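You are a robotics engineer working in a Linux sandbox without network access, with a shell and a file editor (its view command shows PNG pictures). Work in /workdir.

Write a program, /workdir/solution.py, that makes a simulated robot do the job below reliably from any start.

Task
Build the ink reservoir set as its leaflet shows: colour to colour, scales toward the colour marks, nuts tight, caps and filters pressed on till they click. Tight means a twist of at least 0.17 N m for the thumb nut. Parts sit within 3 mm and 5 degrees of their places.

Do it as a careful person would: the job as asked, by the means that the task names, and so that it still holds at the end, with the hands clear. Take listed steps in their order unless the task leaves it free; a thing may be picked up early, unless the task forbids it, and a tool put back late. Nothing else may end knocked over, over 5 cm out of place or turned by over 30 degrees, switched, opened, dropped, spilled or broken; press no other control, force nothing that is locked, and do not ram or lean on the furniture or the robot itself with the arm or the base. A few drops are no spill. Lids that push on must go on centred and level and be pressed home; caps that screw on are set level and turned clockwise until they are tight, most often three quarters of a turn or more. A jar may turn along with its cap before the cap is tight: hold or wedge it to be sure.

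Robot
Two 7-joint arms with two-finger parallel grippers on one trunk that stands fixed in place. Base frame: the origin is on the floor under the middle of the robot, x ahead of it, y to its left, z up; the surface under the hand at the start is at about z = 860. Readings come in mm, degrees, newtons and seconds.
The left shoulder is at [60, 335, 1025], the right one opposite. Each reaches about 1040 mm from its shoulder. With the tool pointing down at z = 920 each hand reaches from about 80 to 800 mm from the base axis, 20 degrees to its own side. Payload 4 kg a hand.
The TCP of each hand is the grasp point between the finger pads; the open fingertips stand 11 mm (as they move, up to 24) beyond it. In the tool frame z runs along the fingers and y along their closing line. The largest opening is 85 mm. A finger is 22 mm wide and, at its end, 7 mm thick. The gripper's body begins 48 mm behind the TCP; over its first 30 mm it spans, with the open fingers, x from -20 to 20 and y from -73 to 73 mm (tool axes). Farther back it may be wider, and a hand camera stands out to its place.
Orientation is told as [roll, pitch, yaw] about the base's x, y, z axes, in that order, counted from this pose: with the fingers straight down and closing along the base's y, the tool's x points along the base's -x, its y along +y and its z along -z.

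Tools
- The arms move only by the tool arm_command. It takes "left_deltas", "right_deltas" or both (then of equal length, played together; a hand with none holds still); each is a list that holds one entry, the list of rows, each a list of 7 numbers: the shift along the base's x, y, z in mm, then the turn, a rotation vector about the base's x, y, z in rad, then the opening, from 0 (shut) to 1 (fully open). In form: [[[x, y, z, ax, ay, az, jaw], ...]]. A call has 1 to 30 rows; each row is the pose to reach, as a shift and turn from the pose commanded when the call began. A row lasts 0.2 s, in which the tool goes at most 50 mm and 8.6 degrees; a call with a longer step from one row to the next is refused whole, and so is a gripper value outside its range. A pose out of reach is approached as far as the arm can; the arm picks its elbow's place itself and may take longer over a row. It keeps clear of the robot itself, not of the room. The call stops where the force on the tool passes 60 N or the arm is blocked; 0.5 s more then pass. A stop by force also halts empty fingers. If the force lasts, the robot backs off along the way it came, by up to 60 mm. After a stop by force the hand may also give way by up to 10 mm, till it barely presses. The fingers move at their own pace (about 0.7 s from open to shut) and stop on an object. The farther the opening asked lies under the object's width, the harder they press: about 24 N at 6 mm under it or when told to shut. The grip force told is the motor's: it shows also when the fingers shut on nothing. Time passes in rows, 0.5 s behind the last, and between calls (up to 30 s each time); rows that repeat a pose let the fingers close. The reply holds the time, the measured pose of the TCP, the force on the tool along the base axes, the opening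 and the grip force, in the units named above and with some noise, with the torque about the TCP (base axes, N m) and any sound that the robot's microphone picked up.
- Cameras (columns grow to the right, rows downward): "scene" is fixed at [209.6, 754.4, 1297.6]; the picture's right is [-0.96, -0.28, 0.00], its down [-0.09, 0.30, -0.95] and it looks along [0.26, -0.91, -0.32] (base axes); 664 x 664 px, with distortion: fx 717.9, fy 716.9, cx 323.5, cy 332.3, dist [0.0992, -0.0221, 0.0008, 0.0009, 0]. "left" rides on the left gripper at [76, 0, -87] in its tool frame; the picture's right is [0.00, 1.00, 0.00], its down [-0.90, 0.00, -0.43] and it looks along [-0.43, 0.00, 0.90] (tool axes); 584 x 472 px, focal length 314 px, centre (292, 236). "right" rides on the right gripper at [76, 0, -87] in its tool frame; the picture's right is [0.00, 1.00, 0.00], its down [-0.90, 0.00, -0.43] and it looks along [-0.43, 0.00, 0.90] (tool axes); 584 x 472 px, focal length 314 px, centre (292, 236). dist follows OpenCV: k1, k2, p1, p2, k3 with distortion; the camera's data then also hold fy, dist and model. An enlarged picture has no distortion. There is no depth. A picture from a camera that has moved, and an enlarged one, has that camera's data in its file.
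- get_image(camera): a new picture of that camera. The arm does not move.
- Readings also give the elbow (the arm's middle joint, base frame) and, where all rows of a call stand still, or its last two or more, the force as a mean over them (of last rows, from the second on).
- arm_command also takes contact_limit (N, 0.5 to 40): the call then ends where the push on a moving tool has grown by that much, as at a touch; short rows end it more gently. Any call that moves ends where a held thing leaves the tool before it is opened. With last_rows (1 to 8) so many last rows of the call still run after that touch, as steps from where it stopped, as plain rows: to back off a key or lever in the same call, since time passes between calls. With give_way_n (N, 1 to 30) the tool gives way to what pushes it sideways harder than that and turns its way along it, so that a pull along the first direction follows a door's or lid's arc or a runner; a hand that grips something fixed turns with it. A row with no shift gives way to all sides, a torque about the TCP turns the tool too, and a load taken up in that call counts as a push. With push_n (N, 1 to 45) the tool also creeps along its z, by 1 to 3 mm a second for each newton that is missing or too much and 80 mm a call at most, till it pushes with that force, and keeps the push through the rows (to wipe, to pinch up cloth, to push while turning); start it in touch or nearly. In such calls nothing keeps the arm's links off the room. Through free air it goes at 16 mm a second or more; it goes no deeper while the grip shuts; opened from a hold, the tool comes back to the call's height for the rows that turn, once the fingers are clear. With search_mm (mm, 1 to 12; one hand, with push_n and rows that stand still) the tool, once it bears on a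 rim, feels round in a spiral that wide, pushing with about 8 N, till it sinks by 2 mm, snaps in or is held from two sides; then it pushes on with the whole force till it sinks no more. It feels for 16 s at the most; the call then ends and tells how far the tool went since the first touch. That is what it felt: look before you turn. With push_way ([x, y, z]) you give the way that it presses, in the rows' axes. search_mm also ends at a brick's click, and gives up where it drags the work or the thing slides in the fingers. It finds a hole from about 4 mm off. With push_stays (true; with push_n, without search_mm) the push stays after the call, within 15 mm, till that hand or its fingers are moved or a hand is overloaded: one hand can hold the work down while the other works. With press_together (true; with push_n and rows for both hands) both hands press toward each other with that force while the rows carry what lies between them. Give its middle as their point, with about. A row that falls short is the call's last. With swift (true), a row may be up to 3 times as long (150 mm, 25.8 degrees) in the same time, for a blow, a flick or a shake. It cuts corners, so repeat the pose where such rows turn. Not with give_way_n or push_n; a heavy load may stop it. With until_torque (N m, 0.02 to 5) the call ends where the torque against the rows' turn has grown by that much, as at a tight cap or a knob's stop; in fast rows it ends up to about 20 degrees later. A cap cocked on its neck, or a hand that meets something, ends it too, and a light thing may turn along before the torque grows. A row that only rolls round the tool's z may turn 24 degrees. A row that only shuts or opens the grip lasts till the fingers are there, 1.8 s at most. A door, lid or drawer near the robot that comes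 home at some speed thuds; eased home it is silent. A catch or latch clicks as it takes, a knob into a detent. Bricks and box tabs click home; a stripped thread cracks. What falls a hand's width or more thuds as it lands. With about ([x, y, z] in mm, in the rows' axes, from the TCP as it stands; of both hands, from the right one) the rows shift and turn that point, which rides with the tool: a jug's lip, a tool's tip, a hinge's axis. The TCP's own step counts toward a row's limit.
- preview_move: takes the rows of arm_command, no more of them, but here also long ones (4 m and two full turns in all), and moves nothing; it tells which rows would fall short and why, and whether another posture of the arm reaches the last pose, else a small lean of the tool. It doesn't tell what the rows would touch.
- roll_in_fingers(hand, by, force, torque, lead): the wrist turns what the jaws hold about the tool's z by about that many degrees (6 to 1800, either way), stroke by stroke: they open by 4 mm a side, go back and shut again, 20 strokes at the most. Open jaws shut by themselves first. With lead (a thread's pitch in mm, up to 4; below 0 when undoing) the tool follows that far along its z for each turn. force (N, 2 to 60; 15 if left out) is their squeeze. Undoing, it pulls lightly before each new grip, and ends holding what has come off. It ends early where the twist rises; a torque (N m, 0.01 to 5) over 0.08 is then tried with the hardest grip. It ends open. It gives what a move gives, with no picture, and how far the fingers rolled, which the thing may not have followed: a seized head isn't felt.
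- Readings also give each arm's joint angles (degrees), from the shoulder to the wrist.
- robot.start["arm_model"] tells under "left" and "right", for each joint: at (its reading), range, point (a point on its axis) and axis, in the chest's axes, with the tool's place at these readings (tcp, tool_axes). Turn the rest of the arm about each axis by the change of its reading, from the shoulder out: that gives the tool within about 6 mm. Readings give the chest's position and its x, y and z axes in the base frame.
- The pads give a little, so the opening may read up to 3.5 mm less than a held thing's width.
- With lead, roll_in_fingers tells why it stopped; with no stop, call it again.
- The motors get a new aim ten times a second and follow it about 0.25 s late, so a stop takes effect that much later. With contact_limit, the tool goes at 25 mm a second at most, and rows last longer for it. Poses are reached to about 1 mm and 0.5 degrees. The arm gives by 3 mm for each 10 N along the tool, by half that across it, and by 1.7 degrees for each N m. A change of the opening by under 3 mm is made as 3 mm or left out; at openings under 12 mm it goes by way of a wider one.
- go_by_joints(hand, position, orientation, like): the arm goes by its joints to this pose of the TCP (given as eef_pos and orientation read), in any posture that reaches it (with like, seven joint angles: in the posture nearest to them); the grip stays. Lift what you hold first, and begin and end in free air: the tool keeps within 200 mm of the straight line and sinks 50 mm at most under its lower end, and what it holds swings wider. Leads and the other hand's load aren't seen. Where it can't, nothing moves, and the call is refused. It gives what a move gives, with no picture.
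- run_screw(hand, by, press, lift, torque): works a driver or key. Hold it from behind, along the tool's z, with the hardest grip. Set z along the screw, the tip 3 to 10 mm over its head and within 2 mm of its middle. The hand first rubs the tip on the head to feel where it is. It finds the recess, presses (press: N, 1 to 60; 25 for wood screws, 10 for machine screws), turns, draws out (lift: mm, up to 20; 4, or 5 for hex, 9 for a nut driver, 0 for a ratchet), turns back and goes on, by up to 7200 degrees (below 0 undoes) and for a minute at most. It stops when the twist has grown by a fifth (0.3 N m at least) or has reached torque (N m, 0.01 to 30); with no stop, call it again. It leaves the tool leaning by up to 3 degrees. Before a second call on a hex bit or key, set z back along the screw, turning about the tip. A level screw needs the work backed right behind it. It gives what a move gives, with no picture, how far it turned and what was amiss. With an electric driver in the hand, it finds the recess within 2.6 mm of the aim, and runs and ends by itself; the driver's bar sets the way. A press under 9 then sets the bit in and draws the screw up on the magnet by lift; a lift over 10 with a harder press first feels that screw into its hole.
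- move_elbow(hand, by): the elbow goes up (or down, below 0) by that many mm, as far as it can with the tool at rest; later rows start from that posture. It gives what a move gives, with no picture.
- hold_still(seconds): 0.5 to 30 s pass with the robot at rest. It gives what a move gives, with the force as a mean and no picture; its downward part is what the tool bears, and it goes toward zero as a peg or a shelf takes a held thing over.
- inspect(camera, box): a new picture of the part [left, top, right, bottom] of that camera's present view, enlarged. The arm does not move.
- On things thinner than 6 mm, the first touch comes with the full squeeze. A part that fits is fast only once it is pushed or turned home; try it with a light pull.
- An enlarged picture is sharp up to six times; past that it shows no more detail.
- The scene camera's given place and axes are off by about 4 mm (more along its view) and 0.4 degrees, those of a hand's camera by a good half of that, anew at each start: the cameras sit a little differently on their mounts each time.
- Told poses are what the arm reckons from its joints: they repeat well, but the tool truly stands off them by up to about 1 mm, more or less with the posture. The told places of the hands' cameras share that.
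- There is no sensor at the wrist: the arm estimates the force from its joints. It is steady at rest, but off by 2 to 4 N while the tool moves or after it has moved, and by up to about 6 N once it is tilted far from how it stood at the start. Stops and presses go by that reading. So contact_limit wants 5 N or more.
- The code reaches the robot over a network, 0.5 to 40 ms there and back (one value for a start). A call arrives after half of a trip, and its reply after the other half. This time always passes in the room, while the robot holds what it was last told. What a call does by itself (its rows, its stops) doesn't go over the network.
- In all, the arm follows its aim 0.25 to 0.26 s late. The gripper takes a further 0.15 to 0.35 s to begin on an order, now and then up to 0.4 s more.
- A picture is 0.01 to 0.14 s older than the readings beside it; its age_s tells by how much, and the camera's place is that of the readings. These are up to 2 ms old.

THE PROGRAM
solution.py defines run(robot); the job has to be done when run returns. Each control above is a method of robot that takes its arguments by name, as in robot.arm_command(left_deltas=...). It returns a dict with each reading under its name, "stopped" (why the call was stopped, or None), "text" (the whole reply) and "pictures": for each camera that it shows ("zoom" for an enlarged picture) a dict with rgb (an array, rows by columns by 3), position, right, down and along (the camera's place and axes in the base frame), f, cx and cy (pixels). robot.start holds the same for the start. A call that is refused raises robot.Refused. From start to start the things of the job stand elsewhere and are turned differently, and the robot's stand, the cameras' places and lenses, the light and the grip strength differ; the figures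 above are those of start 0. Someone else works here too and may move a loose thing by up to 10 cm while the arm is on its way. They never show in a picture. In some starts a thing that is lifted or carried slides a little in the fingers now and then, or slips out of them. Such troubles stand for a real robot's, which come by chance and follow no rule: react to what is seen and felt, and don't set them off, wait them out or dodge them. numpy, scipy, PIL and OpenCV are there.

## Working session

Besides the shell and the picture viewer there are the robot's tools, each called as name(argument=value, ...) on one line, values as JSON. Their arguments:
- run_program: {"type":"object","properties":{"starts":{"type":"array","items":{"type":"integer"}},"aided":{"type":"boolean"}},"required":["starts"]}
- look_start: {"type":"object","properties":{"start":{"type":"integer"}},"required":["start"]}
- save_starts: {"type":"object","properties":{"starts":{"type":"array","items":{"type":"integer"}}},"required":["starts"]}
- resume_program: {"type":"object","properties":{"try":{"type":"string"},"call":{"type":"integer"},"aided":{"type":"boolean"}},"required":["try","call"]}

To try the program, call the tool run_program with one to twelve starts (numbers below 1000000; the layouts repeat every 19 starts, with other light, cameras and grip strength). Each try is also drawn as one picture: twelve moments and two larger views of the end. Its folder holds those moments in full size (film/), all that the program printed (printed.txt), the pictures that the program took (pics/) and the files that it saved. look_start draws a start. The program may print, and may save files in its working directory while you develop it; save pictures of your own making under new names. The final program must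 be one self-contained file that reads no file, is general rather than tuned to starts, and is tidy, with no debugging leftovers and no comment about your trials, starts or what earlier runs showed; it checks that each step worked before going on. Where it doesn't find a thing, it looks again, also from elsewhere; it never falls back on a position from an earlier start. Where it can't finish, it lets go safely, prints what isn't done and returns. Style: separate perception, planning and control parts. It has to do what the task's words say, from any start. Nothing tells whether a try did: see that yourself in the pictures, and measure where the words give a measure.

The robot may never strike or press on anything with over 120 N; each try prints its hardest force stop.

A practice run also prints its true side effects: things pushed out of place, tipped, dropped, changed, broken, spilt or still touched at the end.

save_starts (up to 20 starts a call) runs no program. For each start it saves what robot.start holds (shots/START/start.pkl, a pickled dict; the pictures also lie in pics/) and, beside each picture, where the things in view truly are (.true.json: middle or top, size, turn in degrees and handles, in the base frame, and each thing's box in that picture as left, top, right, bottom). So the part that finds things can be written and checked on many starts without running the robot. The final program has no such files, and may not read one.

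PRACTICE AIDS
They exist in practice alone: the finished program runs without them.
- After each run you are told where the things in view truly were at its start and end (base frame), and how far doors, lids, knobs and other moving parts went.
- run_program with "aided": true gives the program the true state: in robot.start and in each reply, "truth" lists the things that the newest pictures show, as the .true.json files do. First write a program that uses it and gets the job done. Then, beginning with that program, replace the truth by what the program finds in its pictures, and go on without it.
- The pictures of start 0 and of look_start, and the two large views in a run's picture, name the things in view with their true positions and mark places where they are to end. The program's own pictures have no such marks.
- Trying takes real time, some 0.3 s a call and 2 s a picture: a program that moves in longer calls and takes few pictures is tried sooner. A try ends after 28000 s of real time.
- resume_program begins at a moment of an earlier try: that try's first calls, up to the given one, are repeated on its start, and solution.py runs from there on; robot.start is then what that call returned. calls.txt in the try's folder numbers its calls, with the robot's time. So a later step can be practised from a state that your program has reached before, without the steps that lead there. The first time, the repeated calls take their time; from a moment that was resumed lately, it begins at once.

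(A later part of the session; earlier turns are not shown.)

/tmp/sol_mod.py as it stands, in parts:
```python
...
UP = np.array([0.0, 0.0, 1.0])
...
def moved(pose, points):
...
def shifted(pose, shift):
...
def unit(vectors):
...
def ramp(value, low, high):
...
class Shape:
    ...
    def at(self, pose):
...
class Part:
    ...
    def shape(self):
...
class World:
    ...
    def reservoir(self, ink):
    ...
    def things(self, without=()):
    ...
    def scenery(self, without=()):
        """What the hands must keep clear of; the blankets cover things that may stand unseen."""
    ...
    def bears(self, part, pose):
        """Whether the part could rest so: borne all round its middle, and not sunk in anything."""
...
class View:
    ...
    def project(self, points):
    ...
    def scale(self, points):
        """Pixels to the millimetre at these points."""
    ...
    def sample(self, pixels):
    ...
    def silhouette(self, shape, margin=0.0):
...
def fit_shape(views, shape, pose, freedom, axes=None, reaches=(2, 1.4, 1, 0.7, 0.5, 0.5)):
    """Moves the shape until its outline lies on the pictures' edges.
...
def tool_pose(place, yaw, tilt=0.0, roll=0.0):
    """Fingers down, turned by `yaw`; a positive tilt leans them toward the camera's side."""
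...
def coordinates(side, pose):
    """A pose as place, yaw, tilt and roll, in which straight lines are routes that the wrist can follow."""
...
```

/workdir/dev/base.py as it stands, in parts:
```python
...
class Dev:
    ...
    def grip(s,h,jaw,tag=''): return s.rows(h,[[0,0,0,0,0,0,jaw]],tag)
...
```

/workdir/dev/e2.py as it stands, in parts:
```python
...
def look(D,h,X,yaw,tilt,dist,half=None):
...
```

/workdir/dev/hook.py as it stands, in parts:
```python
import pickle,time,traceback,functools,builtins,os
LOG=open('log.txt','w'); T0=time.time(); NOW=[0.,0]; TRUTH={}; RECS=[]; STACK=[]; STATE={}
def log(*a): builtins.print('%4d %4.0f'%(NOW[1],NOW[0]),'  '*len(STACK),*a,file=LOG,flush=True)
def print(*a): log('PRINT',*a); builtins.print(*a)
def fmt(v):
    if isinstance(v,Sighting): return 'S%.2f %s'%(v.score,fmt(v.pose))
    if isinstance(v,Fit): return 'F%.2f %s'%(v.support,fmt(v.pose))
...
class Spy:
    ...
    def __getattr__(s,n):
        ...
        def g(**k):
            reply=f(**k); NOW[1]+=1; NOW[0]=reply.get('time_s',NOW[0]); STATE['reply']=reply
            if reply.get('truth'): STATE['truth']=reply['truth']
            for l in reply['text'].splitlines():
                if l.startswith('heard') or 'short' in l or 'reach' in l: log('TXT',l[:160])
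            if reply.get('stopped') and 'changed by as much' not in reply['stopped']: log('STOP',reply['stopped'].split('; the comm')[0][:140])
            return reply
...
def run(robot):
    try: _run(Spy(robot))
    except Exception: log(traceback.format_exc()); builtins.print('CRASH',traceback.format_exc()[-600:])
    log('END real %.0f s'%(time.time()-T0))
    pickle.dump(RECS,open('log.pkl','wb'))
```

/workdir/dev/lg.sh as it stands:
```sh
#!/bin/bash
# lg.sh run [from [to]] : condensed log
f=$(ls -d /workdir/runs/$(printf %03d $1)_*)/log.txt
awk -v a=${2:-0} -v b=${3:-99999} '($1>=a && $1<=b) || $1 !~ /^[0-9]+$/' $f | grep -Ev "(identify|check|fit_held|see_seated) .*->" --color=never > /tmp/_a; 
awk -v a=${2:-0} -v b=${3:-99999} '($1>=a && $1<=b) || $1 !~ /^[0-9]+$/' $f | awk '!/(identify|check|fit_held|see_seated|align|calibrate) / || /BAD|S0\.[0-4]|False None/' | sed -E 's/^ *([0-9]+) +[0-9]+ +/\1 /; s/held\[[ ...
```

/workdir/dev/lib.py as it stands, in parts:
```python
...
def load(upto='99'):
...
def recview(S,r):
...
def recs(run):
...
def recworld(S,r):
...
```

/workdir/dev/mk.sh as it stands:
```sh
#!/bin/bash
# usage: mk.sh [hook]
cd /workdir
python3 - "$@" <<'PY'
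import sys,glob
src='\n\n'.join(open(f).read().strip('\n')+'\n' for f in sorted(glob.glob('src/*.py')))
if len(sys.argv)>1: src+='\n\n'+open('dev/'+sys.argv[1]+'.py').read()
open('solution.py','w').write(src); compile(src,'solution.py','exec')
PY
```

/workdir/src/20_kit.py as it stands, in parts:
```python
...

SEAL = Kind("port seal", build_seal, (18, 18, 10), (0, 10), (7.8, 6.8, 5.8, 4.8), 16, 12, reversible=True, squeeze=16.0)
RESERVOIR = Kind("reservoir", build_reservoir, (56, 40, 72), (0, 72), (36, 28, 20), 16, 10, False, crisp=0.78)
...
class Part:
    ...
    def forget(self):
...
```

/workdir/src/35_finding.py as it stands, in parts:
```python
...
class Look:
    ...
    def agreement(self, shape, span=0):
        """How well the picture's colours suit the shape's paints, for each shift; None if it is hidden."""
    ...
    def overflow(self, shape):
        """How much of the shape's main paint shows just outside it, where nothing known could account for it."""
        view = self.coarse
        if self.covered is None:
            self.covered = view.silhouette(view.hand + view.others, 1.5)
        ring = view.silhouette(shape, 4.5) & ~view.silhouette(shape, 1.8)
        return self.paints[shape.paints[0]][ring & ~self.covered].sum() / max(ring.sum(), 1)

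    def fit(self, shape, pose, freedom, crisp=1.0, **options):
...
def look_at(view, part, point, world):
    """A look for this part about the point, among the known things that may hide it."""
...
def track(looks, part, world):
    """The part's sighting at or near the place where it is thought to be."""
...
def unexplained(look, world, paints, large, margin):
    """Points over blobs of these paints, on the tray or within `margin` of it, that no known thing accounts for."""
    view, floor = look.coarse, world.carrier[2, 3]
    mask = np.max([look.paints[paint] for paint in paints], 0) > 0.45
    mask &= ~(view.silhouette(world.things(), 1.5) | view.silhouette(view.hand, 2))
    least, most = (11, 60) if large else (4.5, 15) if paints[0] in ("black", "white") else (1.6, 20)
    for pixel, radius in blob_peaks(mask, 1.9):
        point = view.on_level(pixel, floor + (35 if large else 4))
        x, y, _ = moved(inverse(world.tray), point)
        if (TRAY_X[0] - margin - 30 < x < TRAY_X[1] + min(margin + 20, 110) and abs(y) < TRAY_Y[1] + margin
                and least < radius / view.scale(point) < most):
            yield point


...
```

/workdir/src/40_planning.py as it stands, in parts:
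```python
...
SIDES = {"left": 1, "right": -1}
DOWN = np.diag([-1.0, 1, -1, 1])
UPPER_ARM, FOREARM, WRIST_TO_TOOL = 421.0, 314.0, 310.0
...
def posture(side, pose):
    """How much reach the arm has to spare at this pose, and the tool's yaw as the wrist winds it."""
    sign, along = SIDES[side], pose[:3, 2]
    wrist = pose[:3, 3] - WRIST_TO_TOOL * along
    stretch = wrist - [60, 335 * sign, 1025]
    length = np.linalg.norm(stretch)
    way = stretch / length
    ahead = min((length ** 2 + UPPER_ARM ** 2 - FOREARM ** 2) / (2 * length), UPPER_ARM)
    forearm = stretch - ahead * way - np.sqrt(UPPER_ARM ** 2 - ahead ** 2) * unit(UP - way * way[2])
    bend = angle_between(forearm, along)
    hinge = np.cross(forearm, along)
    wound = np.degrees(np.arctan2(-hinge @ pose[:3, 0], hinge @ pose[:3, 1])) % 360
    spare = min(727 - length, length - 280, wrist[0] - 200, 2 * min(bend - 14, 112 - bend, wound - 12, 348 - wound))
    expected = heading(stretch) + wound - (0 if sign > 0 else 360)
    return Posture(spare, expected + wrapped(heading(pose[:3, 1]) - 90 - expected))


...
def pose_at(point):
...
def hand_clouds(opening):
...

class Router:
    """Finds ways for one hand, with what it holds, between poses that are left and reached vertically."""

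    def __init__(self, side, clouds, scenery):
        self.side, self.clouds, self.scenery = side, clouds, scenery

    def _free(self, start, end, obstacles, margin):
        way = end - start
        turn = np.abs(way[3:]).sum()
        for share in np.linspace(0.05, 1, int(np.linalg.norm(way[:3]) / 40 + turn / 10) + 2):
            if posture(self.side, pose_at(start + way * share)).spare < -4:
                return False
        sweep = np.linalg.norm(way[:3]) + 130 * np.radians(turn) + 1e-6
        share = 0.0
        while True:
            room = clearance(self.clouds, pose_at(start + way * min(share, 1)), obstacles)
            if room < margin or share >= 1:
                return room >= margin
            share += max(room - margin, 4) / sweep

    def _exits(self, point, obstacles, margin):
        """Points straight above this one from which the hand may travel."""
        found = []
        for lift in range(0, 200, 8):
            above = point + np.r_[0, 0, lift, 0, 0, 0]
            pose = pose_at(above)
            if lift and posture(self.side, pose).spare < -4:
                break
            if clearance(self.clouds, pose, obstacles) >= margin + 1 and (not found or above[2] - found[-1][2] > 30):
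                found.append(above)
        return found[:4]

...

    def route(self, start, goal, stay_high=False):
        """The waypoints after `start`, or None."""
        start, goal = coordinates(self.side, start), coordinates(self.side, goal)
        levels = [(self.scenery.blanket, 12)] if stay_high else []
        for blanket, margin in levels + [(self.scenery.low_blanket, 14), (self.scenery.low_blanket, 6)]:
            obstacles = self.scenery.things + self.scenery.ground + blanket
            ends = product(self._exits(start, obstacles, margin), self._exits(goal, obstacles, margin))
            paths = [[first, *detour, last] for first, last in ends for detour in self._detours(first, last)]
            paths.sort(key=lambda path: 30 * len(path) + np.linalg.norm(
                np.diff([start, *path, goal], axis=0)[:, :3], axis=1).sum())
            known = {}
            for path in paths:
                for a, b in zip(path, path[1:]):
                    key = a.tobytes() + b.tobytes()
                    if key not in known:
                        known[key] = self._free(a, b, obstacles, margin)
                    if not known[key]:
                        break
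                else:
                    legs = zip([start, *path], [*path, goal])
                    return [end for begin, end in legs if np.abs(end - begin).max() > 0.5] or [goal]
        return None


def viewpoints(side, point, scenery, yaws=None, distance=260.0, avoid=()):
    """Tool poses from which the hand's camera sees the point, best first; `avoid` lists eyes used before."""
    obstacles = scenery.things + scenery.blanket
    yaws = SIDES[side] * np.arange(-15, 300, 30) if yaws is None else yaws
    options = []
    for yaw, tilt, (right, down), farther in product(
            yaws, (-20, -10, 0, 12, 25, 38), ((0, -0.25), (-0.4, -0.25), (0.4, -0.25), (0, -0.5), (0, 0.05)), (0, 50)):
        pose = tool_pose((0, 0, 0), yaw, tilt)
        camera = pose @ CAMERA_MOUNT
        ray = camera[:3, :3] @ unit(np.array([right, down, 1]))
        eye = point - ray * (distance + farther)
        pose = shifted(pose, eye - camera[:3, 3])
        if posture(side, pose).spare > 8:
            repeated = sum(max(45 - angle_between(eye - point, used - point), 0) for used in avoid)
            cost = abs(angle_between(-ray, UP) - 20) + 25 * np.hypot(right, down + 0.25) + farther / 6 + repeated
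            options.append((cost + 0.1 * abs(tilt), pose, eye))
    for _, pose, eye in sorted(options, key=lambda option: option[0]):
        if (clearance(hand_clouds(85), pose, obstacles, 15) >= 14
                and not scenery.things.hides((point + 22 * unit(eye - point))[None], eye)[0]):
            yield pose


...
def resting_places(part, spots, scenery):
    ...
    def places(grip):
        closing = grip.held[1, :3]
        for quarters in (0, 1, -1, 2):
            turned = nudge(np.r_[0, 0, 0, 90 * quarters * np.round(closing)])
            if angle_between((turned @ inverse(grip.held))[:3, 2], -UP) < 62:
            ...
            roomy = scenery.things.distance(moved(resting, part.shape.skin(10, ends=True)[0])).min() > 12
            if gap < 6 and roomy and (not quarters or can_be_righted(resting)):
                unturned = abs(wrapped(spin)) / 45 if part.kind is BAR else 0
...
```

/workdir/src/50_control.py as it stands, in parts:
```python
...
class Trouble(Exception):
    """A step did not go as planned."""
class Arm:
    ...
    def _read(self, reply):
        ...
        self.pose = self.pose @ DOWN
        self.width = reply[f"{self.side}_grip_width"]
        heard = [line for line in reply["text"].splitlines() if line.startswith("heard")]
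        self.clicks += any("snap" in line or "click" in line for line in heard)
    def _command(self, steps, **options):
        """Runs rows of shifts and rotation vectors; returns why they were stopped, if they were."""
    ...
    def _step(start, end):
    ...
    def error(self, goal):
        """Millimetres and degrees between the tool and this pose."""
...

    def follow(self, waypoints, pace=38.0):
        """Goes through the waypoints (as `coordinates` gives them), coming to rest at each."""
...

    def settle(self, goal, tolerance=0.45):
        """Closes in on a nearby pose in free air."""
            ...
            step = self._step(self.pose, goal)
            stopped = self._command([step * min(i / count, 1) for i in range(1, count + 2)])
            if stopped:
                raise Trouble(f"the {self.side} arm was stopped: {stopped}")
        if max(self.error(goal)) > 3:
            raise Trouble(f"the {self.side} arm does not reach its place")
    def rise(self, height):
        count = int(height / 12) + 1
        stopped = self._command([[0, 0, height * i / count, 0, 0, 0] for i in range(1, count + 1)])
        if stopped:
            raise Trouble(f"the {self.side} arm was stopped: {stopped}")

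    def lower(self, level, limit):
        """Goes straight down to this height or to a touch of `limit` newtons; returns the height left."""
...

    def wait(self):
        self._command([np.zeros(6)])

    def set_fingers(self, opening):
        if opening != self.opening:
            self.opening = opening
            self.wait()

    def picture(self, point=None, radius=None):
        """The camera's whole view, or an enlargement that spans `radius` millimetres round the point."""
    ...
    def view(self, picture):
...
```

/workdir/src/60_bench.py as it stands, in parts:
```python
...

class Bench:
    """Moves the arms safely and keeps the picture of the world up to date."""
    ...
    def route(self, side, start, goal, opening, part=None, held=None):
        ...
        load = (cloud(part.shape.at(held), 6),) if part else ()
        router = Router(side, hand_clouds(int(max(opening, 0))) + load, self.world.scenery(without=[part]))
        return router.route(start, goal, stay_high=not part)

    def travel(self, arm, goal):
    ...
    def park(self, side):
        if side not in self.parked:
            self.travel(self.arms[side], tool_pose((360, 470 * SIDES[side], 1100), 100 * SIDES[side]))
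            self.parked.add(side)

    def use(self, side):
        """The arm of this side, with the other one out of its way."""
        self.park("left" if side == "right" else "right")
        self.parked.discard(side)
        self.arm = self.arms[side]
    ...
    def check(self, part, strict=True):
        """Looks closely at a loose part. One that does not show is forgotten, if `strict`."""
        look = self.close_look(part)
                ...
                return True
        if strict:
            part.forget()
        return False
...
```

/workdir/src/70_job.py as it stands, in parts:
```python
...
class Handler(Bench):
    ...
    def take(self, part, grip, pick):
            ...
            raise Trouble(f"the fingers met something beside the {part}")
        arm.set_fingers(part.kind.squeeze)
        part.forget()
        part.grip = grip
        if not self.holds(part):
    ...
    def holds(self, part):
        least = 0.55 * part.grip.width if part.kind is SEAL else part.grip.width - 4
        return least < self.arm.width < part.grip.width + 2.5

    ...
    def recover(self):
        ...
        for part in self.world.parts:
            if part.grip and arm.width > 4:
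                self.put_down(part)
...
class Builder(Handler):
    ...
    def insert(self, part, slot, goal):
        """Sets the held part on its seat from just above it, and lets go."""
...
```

View /tmp/a.png

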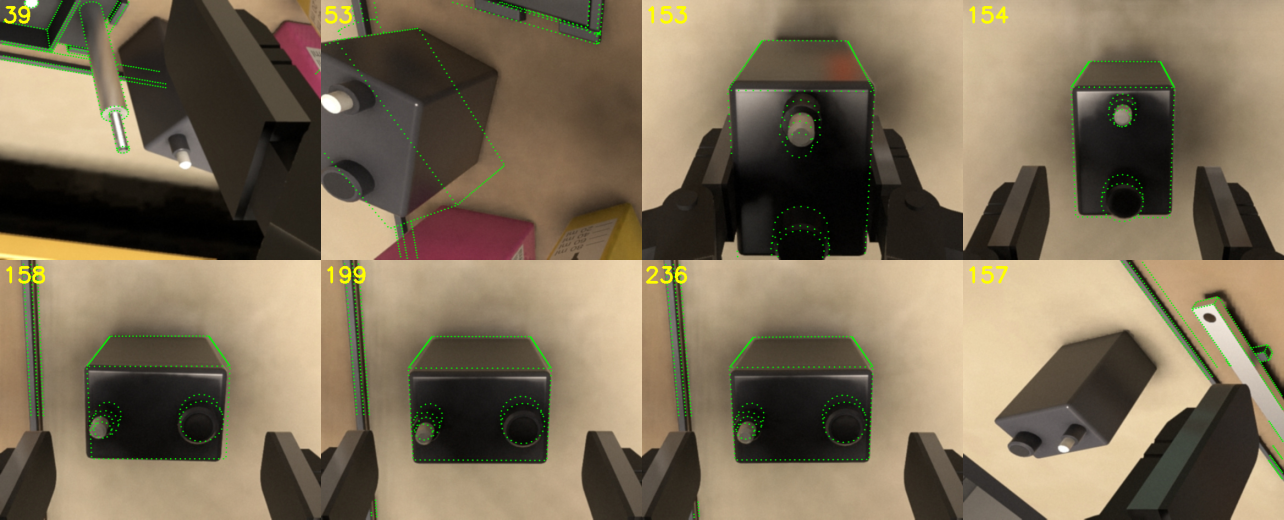

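```bash
cd /workdir; python3 - <<'EOF'
s=open('src/35_finding.py').read()
s=s.replace('''        return self.paints[shape.paints[0]][ring & ~self.covered].sum() / max(ring.sum(), 1)
''','''        inside, light = view.silhouette(shape) & ~self.covered, view.image.max(-1) + 8
        alike = ramp(light / np.median(light[inside]), 1.7, 1.3) if inside.any() else 1
        return (self.paints[shape.paints[0]] * alike)[ring & ~self.covered].sum() / max(ring.sum(), 1)
''')
open('src/35_finding.py','w').write(s)
EOF
cat > /tmp/t.py <<'EOF'
import sys,time; sys.path.insert(0,'/workdir/dev')
from lib import *
S=load(); L=recs(19)
for i in (154,158,199,236):
    r=L[i]; W=recworld(S,r); p=W.reservoir('black'); v=recview(S,r); look=S.look_at(v,p,p.middle,W)
    f=S.fit_shape([look.view],p.shape,p.pose,(3,3,0,0,0,6)); sh=p.shape.at(f.pose)
    print(i,round(f.support,2),look.agreement(sh).round(2),round(look.overflow(sh),2),S.track([look],p,W).score, W.bears(p,f.pose), np.round(v.sample(v.project(S.moved(p.pose,[(0,0,72),(0,-20,30),(0,20,30),(28,0,30),(-28,0,30)])))))
EOF
python3 /tmp/t.py
cat > dev/hook_seal.py <<'EOF'
def run(robot):
    a=Arm(robot,'right'); f=open('log.txt','w'); last={}
    _r=Arm._read
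    def rd(self,reply): last.update(reply); _r(self,reply)
    Arm._read=rd
    def go(p): a.follow([coordinates('right',p)]); a.settle(p)
    a.set_fingers(27); pick=tool_pose((504.7,-266.3,893.5),-90); go(shifted(pick,UP*25)); a.lower(893.5,10)
    for o in (17.5,17,16,15,14.5,14,13,12,0):
        a.opening=o; st=a._command([np.zeros(6)]); s='%s w%.1f f%.1f %s |'%(o,a.width,last['right_grip_force'],bool(st))
        for k in range(2):
            st=a._command([np.zeros(6)]*3); s+=' w%.1f f%.1f %s |'%(a.width,last['right_grip_force'],bool(st))
        st=a._command([[0,0,3,0,0,0]]); s+=' up w%.1f f%.1f %s'%(a.width,last['right_grip_force'],bool(st))
        a.lower(893.5,6); a.set_fingers(27); print(s,file=f,flush=True)
    a.rise(30)
    for o in (16,14,0): a.set_fingers(o); print('empty',o,a.width,last['right_grip_force'],file=f,flush=True); a.set_fingers(27)
    for p in [((360,-470,1100),-100),((450,-500,1060),-100),((345,4,1061),-200),((345,4,1061),-270),((600,-50,1000),-90),((350,-250,1050),0),((600,150,1000),-200)]:
        go(tool_pose(*p)); print(p,last['right_joint angles'],last['right_elbow'],file=f,flush=True)
EOF
dev/mk.sh hook_seal
```

```text
154 0.45 [[0.93]] 0.0 0.7146991994788539 True [[18. 17. 19.]
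 [18. 19. 20.]
 [36. 36. 40.]
 [75. 69. 59.]
 [ 7.  6.  5.]]
158 0.55 [[0.83]] 0.0 0.6977351295323619 True [[20. 20. 22.]
 [70. 64. 53.]
 [19. 18. 20.]
 [33. 35. 36.]
 [50. 50. 51.]]
199 0.55 [[0.78]] 0.0 0.6732895176670136 True [[19. 19. 18.]
 [65. 61. 50.]
 [17. 16. 18.]
 [34. 36. 37.]
 [47. 48. 49.]]
236 0.57 [[0.83]] 0.0 0.7236573352957657 True [[20. 21. 20.]
 [65. 61. 49.]
 [17. 18. 18.]
 [31. 33. 33.]
 [56. 56. 57.]]
```

run_program(starts=[0], aided=true)

```text
start 0: the program crashed; ended at 123 s after 96 calls; force stops 0; side effects: none; picture: runs/020_start0/film.png
truly, at the start (base frame, mm): port seal middle [402.0, 18.0, 865.0], turned -92.0 degrees; black reservoir middle [633.0, 133.0, 910.0], turned 165.0 degrees; port seal middle [411.0, -75.0, 868.0], turned -106.0 degrees; blue reservoir middle [459.0, 139.0, 910.0], turned 26.0 degrees; port seal middle [532.0, -47.0, 871.0], turned -104.0 degrees; pink reservoir middle [616.0, 215.0, 910.0], turned -88.0 degrees; port seal middle [505.0, -266.0, 871.0], turned -104.0 degrees; yellow reservoir middle [536.0, 199.0, 910.0], turned 31.0 degrees; strap bar middle [461.0, -50.0, 878.0], turned -90.0 degrees; thumb nut middle [690.0, -313.0, 867.0], turned -104.0 degrees; thumb nut middle [688.0, -263.0, 867.0], turned -62.0 degrees; black filler cap middle [637.0, -291.0, 873.0], turned 162.0 degrees; blue filler cap middle [508.0, -181.0, 873.0], turned -35.0 degrees; pink filler cap middle [572.0, -299.0, 873.0], turned 170.0 degrees; yellow filler cap middle [442.0, -320.0, 873.0], turned -103.0 degrees; black vent filter middle [411.0, -182.0, 870.0], turned -23.0 degrees
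truly, at the end (base frame, mm): port seal middle [402.0, 18.0, 865.0], turned -92.0 degrees; black reservoir middle [633.0, 133.0, 910.0], turned 165.0 degrees; port seal middle [411.0, -75.0, 868.0], turned -106.0 degrees; blue reservoir middle [459.0, 139.0, 910.0], turned 26.0 degrees; port seal middle [532.0, -47.0, 871.0], turned -104.0 degrees; pink reservoir middle [616.0, 215.0, 910.0], turned -88.0 degrees; port seal middle [505.0, -265.0, 871.0], turned -101.0 degrees; yellow reservoir middle [536.0, 199.0, 910.0], turned 31.0 degrees; strap bar middle [461.0, -50.0, 878.0], turned -90.0 degrees; thumb nut middle [690.0, -313.0, 867.0], turned -104.0 degrees; thumb nut middle [688.0, -263.0, 867.0], turned -62.0 degrees; black filler cap middle [637.0, -291.0, 873.0], turned 162.0 degrees; blue filler cap middle [508.0, -181.0, 873.0], turned -35.0 degrees; pink filler cap middle [572.0, -299.0, 873.0], turned 170.0 degrees; yellow filler cap middle [442.0, -320.0, 873.0], turned -103.0 degrees; black vent filter middle [411.0, -182.0, 870.0], turned -23.0 degrees
Traceback (most recent call last):
  File "solution.py", line 2042, in run
    go(tool_pose(*p)); print(p,last['right_joint angles'],last['right_elbow'],file=f,flush=True)
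    ~~^^^^^^^^^^^^^^^
  File "solution.py", line 2031, in go
    def go(p): a.follow([coordinates('right',p)]); a.settle(p)
               ~~~~~~~~^^^^^^^^^^^^^^^^^^^^^^^^^^
  File "solution.py", line 1384, in follow
    self.settle(pose_at(goal))
    ~~~~~~~~~~~^^^^^^^^^^^^^^^
  File "solution.py", line 1400, in settle
    raise Trouble(f"the {self.side} arm does not reach its place")
<run_path>.Trouble: the right arm does not reach its place
```

```bash
cd /workdir; cat runs/020*/log.txt
```

```text
17.5 w18.0 f0.3 False | w18.0 f0.2 False | w18.0 f0.5 False | up w18.0 f0.4 False
17 w17.7 f0.9 False | w17.7 f1.3 False | w17.7 f0.8 False | up w17.7 f1.0 False
16 w16.4 f3.7 False | w16.4 f4.3 False | w16.4 f3.7 False | up w16.4 f4.2 False
15 w18.0 f0.1 True | w16.7 f3.0 False | w16.7 f3.4 False | up w16.4 f3.3 False
14.5 w16.4 f3.9 False | w16.4 f3.9 False | w16.4 f3.6 False | up w16.4 f4.3 False
14 w16.1 f4.8 False | w16.1 f5.7 False | w16.1 f5.9 False | up w16.1 f5.6 False
13 w15.5 f6.8 False | w15.5 f6.1 False | w15.5 f6.5 False | up w15.5 f6.9 False
12 w14.9 f9.5 False | w14.9 f10.2 False | w14.9 f10.1 False | up w14.9 f9.6 False
0 w12.7 f23.6 False | w12.7 f23.9 False | w12.7 f24.3 False | up w12.7 f23.5 False
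empty 16 15.5 0.1
empty 14 13.6 0.0
empty 0 0.0 19.2
((360, -470, 1100), -100) [-43.3, 2.9, -19.3, 93.8, 1.1, 83.0, 104.0] [70.0, -347.0, 1445.1]
((450, -500, 1060), -100) [-37.7, 17.5, -19.6, 84.1, 6.0, 79.6, 97.5] [154.9, -410.9, 1427.0]
((345, 4, 1061), -200) [64.6, 18.1, 21.3, 82.8, -6.4, 80.2, -63.4] [122.1, -213.0, 1424.1]
((345, 4, 1061), -270) [74.0, 19.2, 35.4, 83.3, -11.2, 80.8, -128.4] [105.2, -194.9, 1421.0]
((600, -50, 1000), -90) [26.4, 45.0, -2.5, 47.5, 2.0, 87.9, 62.1] [329.0, -203.1, 1322.9]
((350, -250, 1050), 0) [-3.0, 0.3, -18.2, 105.6, 0.1, 74.3, 165.1] [60.1, -336.0, 1445.8]
```

```bash
cd /workdir; python3 - <<'EOF'
s=open('src/40_planning.py').read()
s=s.replace('''    forearm = stretch - ahead * way - np.sqrt(UPPER_ARM ** 2 - ahead ** 2) * unit(UP - way * way[2])
''','''    elbow = ahead * way + np.sqrt(UPPER_ARM ** 2 - ahead ** 2) * unit(UP - way * way[2])
    forearm = stretch - elbow
''')
s=s.replace('''    spare = min(727 - length, length - 280, wrist[0] - 200, 2 * min(bend - 14, 112 - bend, wound - 12, 348 - wound))
''','''    spare = min(727 - length, length - 280, wrist[0] - 200, elbow[:2] @ unit(stretch[:2]) - 25,
                2 * min(bend - 14, 112 - bend, wound - 12, 348 - wound))
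''')
s=s.replace('''        for share in np.linspace(0.05, 1, int(np.linalg.norm(way[:3]) / 40 + turn / 10) + 2):
            if posture(self.side, pose_at(start + way * share)).spare < -4:
                return False
''','''        for share in np.linspace(0.05, 1, int(np.linalg.norm(way[:3]) / 40 + turn / 10) + 2):
            if posture(self.side, pose_at(start + way * share)).spare < self.least_spare:
                return False
''')
s=s.replace("if lift and posture(self.side, pose).spare < -4:","if lift and posture(self.side, pose).spare < self.least_spare:")
a=s.index("class Router:"); b=s.index("    def _free(")
s=s[:a]+'''class Router:
    """Finds ways for one hand, with what it holds, from a start. Both ends are left and reached vertically."""

    def __init__(self, side, start, clouds, scenery):
        self.side, self.clouds, self.scenery = side, clouds, scenery
        self.start = coordinates(side, start)
        self.least_spare = min(posture(side, start).spare, 0) - 4

'''+s[b:]
s=s.replace('''    def route(self, start, goal, stay_high=False):
        """The waypoints after `start`, or None."""
        start, goal = coordinates(self.side, start), coordinates(self.side, goal)
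''','''    def route(self, goal, stay_high=False):
        """The waypoints to the goal, or None."""
        start, goal = self.start, coordinates(self.side, goal)
''')
s=s.replace("if posture(side, pose).spare > 8:","if posture(side, pose).spare > 15:")
s=s.replace("if gap < 6 and roomy","if gap < 12 and roomy")
open('src/40_planning.py','w').write(s)

s=open('src/50_control.py').read()
s=s.replace('''        self.width = reply[f"{self.side}_grip_width"]
''','''        self.width, self.grip_force = reply[f"{self.side}_grip_width"], reply[f"{self.side}_grip_force"]
        self.joints = reply[f"{self.side}_joint angles"]
''')
a=s.index("    def follow("); b=s.index("    def settle(")
s=s[:a]+'''    def _move(self, steps):
        stopped = self._command(steps)
        if stopped:
            raise Trouble(f"the {self.side} arm was {stopped}")

    def follow(self, waypoints, pace=38.0):
        """Goes through the waypoints (as `coordinates` gives them), coming to rest at each."""
        for goal in waypoints:
            count = np.inf
            while count > 24:
                start = coordinates(self.side, self.pose)
                way = goal - start
                count = int(max(np.linalg.norm(way[:3]) / pace, np.abs(way[3:]).sum() / 7.5)) + 1
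                poses = [pose_at(start + way * i / count) for i in range(1, (count if count <= 24 else 18) + 1)]
                self._move([self._step(self.pose, pose) for pose in poses])
                if max(self.error(poses[-1])) > 5:
                    self.settle(poses[-1])

    def unwind(self, like):
        """Brings joints that have wound far round back toward these angles, with the tool where it is."""
        if np.abs(np.subtract(self.joints, like))[[0, 2, 4]].max() > 100:
            turn = Rotation.from_matrix((self.pose @ DOWN)[:3, :3]).as_euler("xyz", degrees=True)
            try:
                self._read(self.robot.go_by_joints(hand=self.side, position=list(self.pose[:3, 3] - self.bias),
                                                   orientation=list(turn), like=list(like)))
            except self.robot.Refused as refusal:
                print(f"The {self.side} arm stays as it is: {refusal}")

'''+s[b:]
s=s.replace('''            stopped = self._command([step * min(i / count, 1) for i in range(1, count + 2)])
            if stopped:
                raise Trouble(f"the {self.side} arm was stopped: {stopped}")
''','''            self._move([step * min(i / count, 1) for i in range(1, count + 2)])
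''')
s=s.replace('''        stopped = self._command([[0, 0, height * i / count, 0, 0, 0] for i in range(1, count + 1)])
        if stopped:
            raise Trouble(f"the {self.side} arm was stopped: {stopped}")
''','''        self._move([[0, 0, height * i / count, 0, 0, 0] for i in range(1, count + 1)])
''').replace("count = int(height / 12) + 1","count = int(abs(height) / 12) + 1")
s=s.replace('''            self.opening = opening
            self.wait()
''','''            self.opening = opening
            if self.wait():     # a stop halts the fingers
                self.wait()
''').replace('''    def wait(self):
        self._command(''','''    def wait(self):
        return self._command(''')
open('src/50_control.py','w').write(s)

s=open('src/60_bench.py').read()
s=s.replace('''        router = Router(side, hand_clouds(int(max(opening, 0))) + load, self.world.scenery(without=[part]))
        return router.route(start, goal, stay_high=not part)''','''        router = Router(side, start, hand_clouds(int(max(opening, 0))) + load, self.world.scenery(without=[part]))
        return router.route(goal, stay_high=not part)''')
s=s.replace('''            self.travel(self.arms[side], tool_pose((360, 470 * SIDES[side], 1100), 100 * SIDES[side]))
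''','''            self.travel(self.arms[side], tool_pose((440, 520 * SIDES[side], 1080), 110 * SIDES[side]))
            self.arms[side].unwind(PARKED_JOINTS[side])
''')
s=s.replace('''        self.park("left" if side == "right" else "right")
''','''        self.park("left" if side == "right" else "right")
''')
s=s.replace('''        if strict:
            part.forget()''','''        if strict or len(part.looks) < 2:
            part.forget()''')
s=s.replace('''One that does not show is forgotten, if `strict`."""''','''One that does not show is forgotten, if `strict` or if seen only once."""''')
s=s.replace('''class Bench:''','''PARKED_JOINTS = {"left": [38, 18, 20, 84, -6, 80, 90], "right": [-38, 18, -20, 84, 6, 80, 90]}


class Bench:''')
open('src/60_bench.py','w').write(s)

s=open('src/70_job.py').read()
s=s.replace('''        least = 0.55 * part.grip.width if part.kind is SEAL else part.grip.width - 4
        return least < self.arm.width < part.grip.width + 2.5''','''        return -4 < self.arm.width - part.grip.width < 2.5 and self.arm.grip_force > 1.5''')
s=s.replace("if part.grip and arm.width > 4:","if part.grip and arm.width > 4 and arm.grip_force > 1.5:")
s=s.replace('''        arm.set_fingers(part.kind.squeeze)
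''','''        arm.set_fingers(part.kind.squeeze)
        arm.wait()
''')
open('src/70_job.py','w').write(s)
s=open('src/20_kit.py').read()
s=s.replace("squeeze=16.0","squeeze=15.0")
open('src/20_kit.py','w').write(s)

s=open('src/35_finding.py').read()
s=s.replace('''    mask &= ~(view.silhouette(world.things(), 1.5) | view.silhouette(view.hand, 2))
''','''    fingers = view.silhouette(view.hand, 2)
    mask &= ~(view.silhouette(world.things(), 1.5) | fingers)
    room = cv2.distanceTransform(np.pad(~fingers, 1).astype(np.uint8), cv2.DIST_L2, 5)
''')
s=s.replace('''                and least < radius / view.scale(point) < most):''','''                and least < radius / view.scale(point) < most and np.linalg.norm(point - view.eye) < 430
                and room[int(pixel[1]), int(pixel[0])] > (38 if large else 12) * view.scale(point)):''')
open('src/35_finding.py','w').write(s)

s=open('dev/hook.py').read()
s=s.replace("            for l in reply['text']","""            for sd in SIDES:
                if sd+'_joint angles' in reply and sd+'_deltas' in k:
                    j=reply[sd+'_joint angles']; JOINTS.append((NOW[1],sd,j,reply[sd+'_eef_pos'],reply[sd+'_orientation']))
            for l in reply['text']""").replace("STATE={}","STATE={}; JOINTS=[]")
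s=s.replace("    pickle.dump(RECS,","    pickle.dump(JOINTS,open('joints.pkl','wb'))\n    log('JOINTS',[(sd,np.array([j[2] for j in JOINTS if j[1]==sd]+[[0]*7]).min(0).round().tolist(),np.array([j[2] for j in JOINTS if j[1]==sd]+[[0]*7]).max(0).round().tolist()) for sd in SIDES])\n    pickle.dump(RECS,")
s=s.replace("def print(*a): log('PRINT',*a); builtins.print(*a)","def print(*a):\n    log('PRINT',*a)\n    if not str(a[0]).startswith('Trying'): builtins.print(*a)")
open('dev/hook.py','w').write(s)
EOF
dev/mk.sh hook; python3 - <<'EOF'
import sys; sys.path.insert(0,'/workdir/dev')
from lib import *
S=load()
print([[round(S.posture(s,S.tool_pose(pickle.load(open(f'/workdir/shots/{i}/start.pkl','rb'))[s+'_eef_pos'],0)).spare) for s in S.SIDES] for i in range(19)])
print(S.posture('left',S.tool_pose((440,520,1080),110)))
EOF
```

```text
[[27, 17], [27, 11], [20, -52], [36, 14], [40, -7], [15, -4], [35, 15], [32, -27], [15, -33], [33, 10], [30, -24], [28, 11], [20, -54], [38, 0], [30, 7], [25, 8], [27, 19], [22, 10], [-11, 21]]
Posture(spare=np.float64(59.01020996098768), yaw=np.float64(110.0))
```

run_program(starts=[0], aided=true)

```text
start 0: the program ran to its end; ended at 1047 s after 865 calls; force stops 0; side effects: none; picture: runs/021_start0/film.png
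truly, at the start (base frame, mm): port seal middle [402.0, 18.0, 865.0], turned -92.0 degrees; black reservoir middle [633.0, 133.0, 910.0], turned 165.0 degrees; port seal middle [411.0, -75.0, 868.0], turned -106.0 degrees; blue reservoir middle [459.0, 139.0, 910.0], turned 26.0 degrees; port seal middle [532.0, -47.0, 871.0], turned -104.0 degrees; pink reservoir middle [616.0, 215.0, 910.0], turned -88.0 degrees; port seal middle [505.0, -266.0, 871.0], turned -104.0 degrees; yellow reservoir middle [536.0, 199.0, 910.0], turned 31.0 degrees; strap bar middle [461.0, -50.0, 878.0], turned -90.0 degrees; thumb nut middle [690.0, -313.0, 867.0], turned -104.0 degrees; thumb nut middle [688.0, -263.0, 867.0], turned -62.0 degrees; black filler cap middle [637.0, -291.0, 873.0], turned 162.0 degrees; blue filler cap middle [508.0, -181.0, 873.0], turned -35.0 degrees; pink filler cap middle [572.0, -299.0, 873.0], turned 170.0 degrees; yellow filler cap middle [442.0, -320.0, 873.0], turned -103.0 degrees; black vent filter middle [411.0, -182.0, 870.0], turned -23.0 degrees
truly, at the end (base frame, mm): port seal middle [580.0, 87.0, 885.0], turned -3.0 degrees; black reservoir middle [581.0, 85.0, 924.0], turned -88.0 degrees; blue reservoir middle [583.0, 35.0, 922.0], turned -88.0 degrees; pink reservoir middle [584.0, -15.0, 920.0], turned -88.0 degrees; yellow reservoir middle [585.0, -64.0, 917.0], turned -88.0 degrees; strap bar middle [587.0, 8.0, 953.0], turned -88.0 degrees; thumb nut middle [584.0, 124.0, 969.0], turned -107.0 degrees; thumb nut middle [688.0, -263.0, 867.0], turned -62.0 degrees; black filler cap middle [637.0, -291.0, 873.0], turned 162.0 degrees; blue filler cap middle [508.0, -181.0, 873.0], turned -35.0 degrees; pink filler cap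 middle [572.0, -299.0, 873.0], turned 170.0 degrees; yellow filler cap middle [442.0, -320.0, 873.0], turned -103.0 degrees; black vent filter middle [411.0, -182.0, 870.0], turned -23.0 degrees; blue vent filter middle [686.0, -157.0, 870.0], turned -63.0 degrees; pink vent filter middle [520.0, -105.0, 876.0], turned -138.0 degrees; yellow vent filter middle [620.0, -237.0, 876.0], turned -51.0 degrees
Giving up: a thumb nut will not go to its place.
Could not withdraw: the left arm was stopped in row 4 (left hand): the held thing left the tool; the commanded pose is now the measured one.
Not done: 2 x thumb nut.
Not done: 4 x filler cap.
Not done: 4 x vent filter.
```

```bash
cd /workdir; dev/lg.sh 21 | grep -v "^[0-9]* plan\|lower .* -> -\?[01]" | head -110
```

```text
33 > survey 
108 check thumb nut -> False None n0  #65 
129 > advance port seal
141 STOP stopped in row 1 (left hand): the held thing left the tool
156 > advance port seal [blue,pink,yellow]
187 > advance port seal [pink,yellow]
216 > advance port seal [yellow]
229 STOP stopped in row 1 (right hand): the held thing left the tool
246 lower 897.3 10 -> 2.8 at[604.7,-118.2,900.1]^9.7 w17.1 F4.5 T-0.17 (3.3s)
250 > advance reservoir
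276 > advance reservoir [black,pink,yellow]
312 > advance reservoir [black,pink]
342 > advance reservoir [black]
370 > advance strap bar [0]
399 > advance thumb nut [0,1]
430 > tighten thumb nut
441 twist [606.6,67.6,957.3] 0.4 8 -> None at[607.2,67.1,984.2]^0.2 w23.6 F-1.6 T0.02 (8.1s)
443 twist [606.6,67.6,956.8] -> None at[606.8,66.1,984.3]^0.2 w31.9 F0.3 T0.05 
448 twist [606.6,67.6,956.8] 0.4 8 -> None at[607.7,67.5,984.3]^0.5 w23.6 F-0.1 T0.03 (7.8s)
450 twist [606.6,67.6,956.4] -> None at[606.2,67,983.6]^0.2 w31.9 F-2.4 T0.1 
455 twist [606.6,67.6,956.4] 0.4 8 -> None at[608.6,67.4,983.2]^0.4 w23.6 F0.4 T-0.12 (8.0s)
457 twist [606.6,67.6,956] -> None at[602.5,69.2,982.7]^0.1 w31.9 F-1.6 T-0.01 
462 twist [606.6,67.6,956] 0.4 8 -> None at[607.7,67.3,983.8]^0.1 w23.6 F-0.4 T-0.16 (8.2s)
464 twist [606.6,67.6,955.6] -> None at[605.9,67.1,983]^0.1 w31.9 F-0.9 T0.16 
469 twist [606.6,67.6,955.6] 0.4 8 -> None at[607.7,67.5,983.3]^0.5 w23.6 F-2 T0.02 (8.5s)
471 twist [606.6,67.6,955.2] -> None at[606,67.1,983.8]^0.4 w31.9 F-2.4 T-0.04 
476 twist [606.6,67.6,955.2] 0.4 8 -> None at[609,67.5,982]^0.1 w23.6 F-0.7 T0.07 (8.3s)
478 twist [606.6,67.6,954.8] -> None at[606.4,69,982.8]^0.4 w31.9 F-2.1 T0.05 
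481 twist [606.6,67.6,954.8] 0.4 8 -> None at[607.8,67.4,981.2]^0.3 w23.6 F-0.8 T-0.01 (8.3s)
483 twist [606.6,67.6,954.3] -> None at[607.1,67.3,981.7]^0.1 w31.9 F-2.5 T0.02 
486 twist [606.6,67.6,954.3] 0.4 8 -> None at[608.4,67.4,980.8]^0.4 w23.6 F-1.8 T0.23 (8.3s)
488 twist [606.6,67.6,953.9] -> None at[607.2,68,980.3]^0.1 w31.9 F-3 T0.05 
493 twist [606.6,67.6,953.9] 0.4 8 -> None at[607.4,67.5,981.5]^0.2 w23.6 F-1.5 T-0.14 (9.5s)
495 twist [606.6,67.6,953.5] -> None at[604.1,69.5,981.4]^0.2 w31.9 F-2.6 T0.16 
500 twist [606.6,67.6,953.5] 0.4 8 -> None at[607.1,67.3,980.5]^0.2 w23.6 F-3.2 T-0.02 (9.2s)
502 twist [606.6,67.6,953.1] -> None at[606.7,67.3,980.7]^0.1 w31.9 F-2.4 T-0.08 
505 twist [606.6,67.6,953.1] 0.4 8 -> None at[607.8,67.7,979.9]^0.2 w23.6 F-0.3 T0.07 (9.0s)
507 twist [606.6,67.6,952.7] -> None at[605.4,66.8,979.5]^0.1 w31.9 F-0.8 T-0.09 
512 twist [606.6,67.6,952.7] 0.4 8 -> None at[607.5,67.2,980.2]^0.3 w23.6 F-0.6 T-0.01 (8.9s)
514 twist [606.6,67.6,952.3] -> None at[607.1,67.9,979.5]^0.2 w31.9 F-1.4 T-0.03 
519 twist [606.6,67.6,952.3] 0.4 8 -> None at[608.2,67.3,979.9]^0.1 w23.6 F1.2 T0.16 (8.9s)
521 twist [606.6,67.6,951.8] -> None at[606.5,67.8,979.1]^0.1 w31.9 F-2.7 T0.11 
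522 PRINT Trying again: the left arm refused a move: the rows must be a list of 1 to 30 entries.
522 > advance thumb nut [0,1]
522 > tighten thumb nut
533 PRINT Trying again: the left arm refused a move: the rows must be a list of 1 to 30 entries.
533 > advance thumb nut [0,1]
533 > tighten thumb nut
544 PRINT Trying again: the left arm refused a move: the rows must be a list of 1 to 30 entries.
544 > advance thumb nut [0,1]
544 > tighten thumb nut
556 twist [606.9,67.9,952.2] 0.4 8 -> None at[606.6,67.2,979.5]^0.4 w23.6 F0.7 T-0.02 (8.4s)
558 twist [606.9,67.9,951.7] -> None at[607.1,65.8,979.1]^0.1 w31.9 F-2.2 T0.08 
561 PRINT Trying again: the left arm refused a move: the rows must be a list of 1 to 30 entries.
561 > advance thumb nut [0,1]
561 > tighten thumb nut
570 PRINT Trying again: the left arm refused a move: the rows must be a list of 1 to 30 entries.
570 > advance thumb nut [0,1]
570 > tighten thumb nut
579 PRINT Trying again: the left arm refused a move: the rows must be a list of 1 to 30 entries.
579 > advance thumb nut [0,1]
579 > tighten thumb nut
588 PRINT Trying again: the left arm refused a move: the rows must be a list of 1 to 30 entries.
588 > advance thumb nut [0,1]
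588 > tighten thumb nut
598 twist [606.9,68.1,952.1] 0.4 8 -> None at[607.3,67.4,979]^0.4 w24.5 F-0.6 T0.19 (9.0s)
600 twist [606.9,68.1,951.7] -> None at[605.8,70.3,979.2]^0.2 w32.5 F-1.4 T0.06 
604 PRINT Trying again: the left arm refused a move: the rows must be a list of 1 to 30 entries.
604 > advance thumb nut [0,1]
604 > tighten thumb nut
615 PRINT Trying again: the left arm refused a move: the rows must be a list of 1 to 30 entries.
615 > advance thumb nut [0,1]
615 > tighten thumb nut
625 PRINT Trying again: the left arm refused a move: the rows must be a list of 1 to 30 entries.
625 > advance thumb nut [0,1]
625 > tighten thumb nut
636 PRINT Trying again: the left arm refused a move: the rows must be a list of 1 to 30 entries.
636 > advance thumb nut [0,1]
636 > tighten thumb nut
645 PRINT Trying again: the left arm refused a move: the rows must be a list of 1 to 30 entries.
645 > advance thumb nut [0,1]
645 > tighten thumb nut
656 PRINT Trying again: the left arm refused a move: the rows must be a list of 1 to 30 entries.
656 > advance thumb nut [0,1]
656 > tighten thumb nut
667 PRINT Trying again: the left arm refused a move: the rows must be a list of 1 to 30 entries.
667 > advance thumb nut [0,1]
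667 > tighten thumb nut
678 PRINT Trying again: the left arm refused a move: the rows must be a list of 1 to 30 entries.
678 > advance thumb nut [0,1]
678 > tighten thumb nut
687 PRINT Trying again: the left arm refused a move: the rows must be a list of 1 to 30 entries.
687 > advance thumb nut [0,1]
687 > tighten thumb nut
698 PRINT Trying again: the left arm refused a move: the rows must be a list of 1 to 30 entries.
698 > advance thumb nut [0,1]
698 > tighten thumb nut
707 PRINT Trying again: the left arm refused a move: the rows must be a list of 1 to 30 entries.
707 > advance thumb nut [0,1]
707 > tighten thumb nut
718 PRINT Trying again: the left arm refused a move: the rows must be a list of 1 to 30 entries.
718 > advance thumb nut [0,1]
718 > tighten thumb nut
729 PRINT Trying again: the left arm refused a move: the rows must be a list of 1 to 30 entries.
729 > advance thumb nut [0,1]
729 > tighten thumb nut
740 PRINT Trying again: the left arm refused a move: the rows must be a list of 1 to 30 entries.
740 > advance thumb nut [0,1]
740 > tighten thumb nut
751 PRINT Trying again: the left arm refused a move: the rows must be a list of 1 to 30 entries.
```

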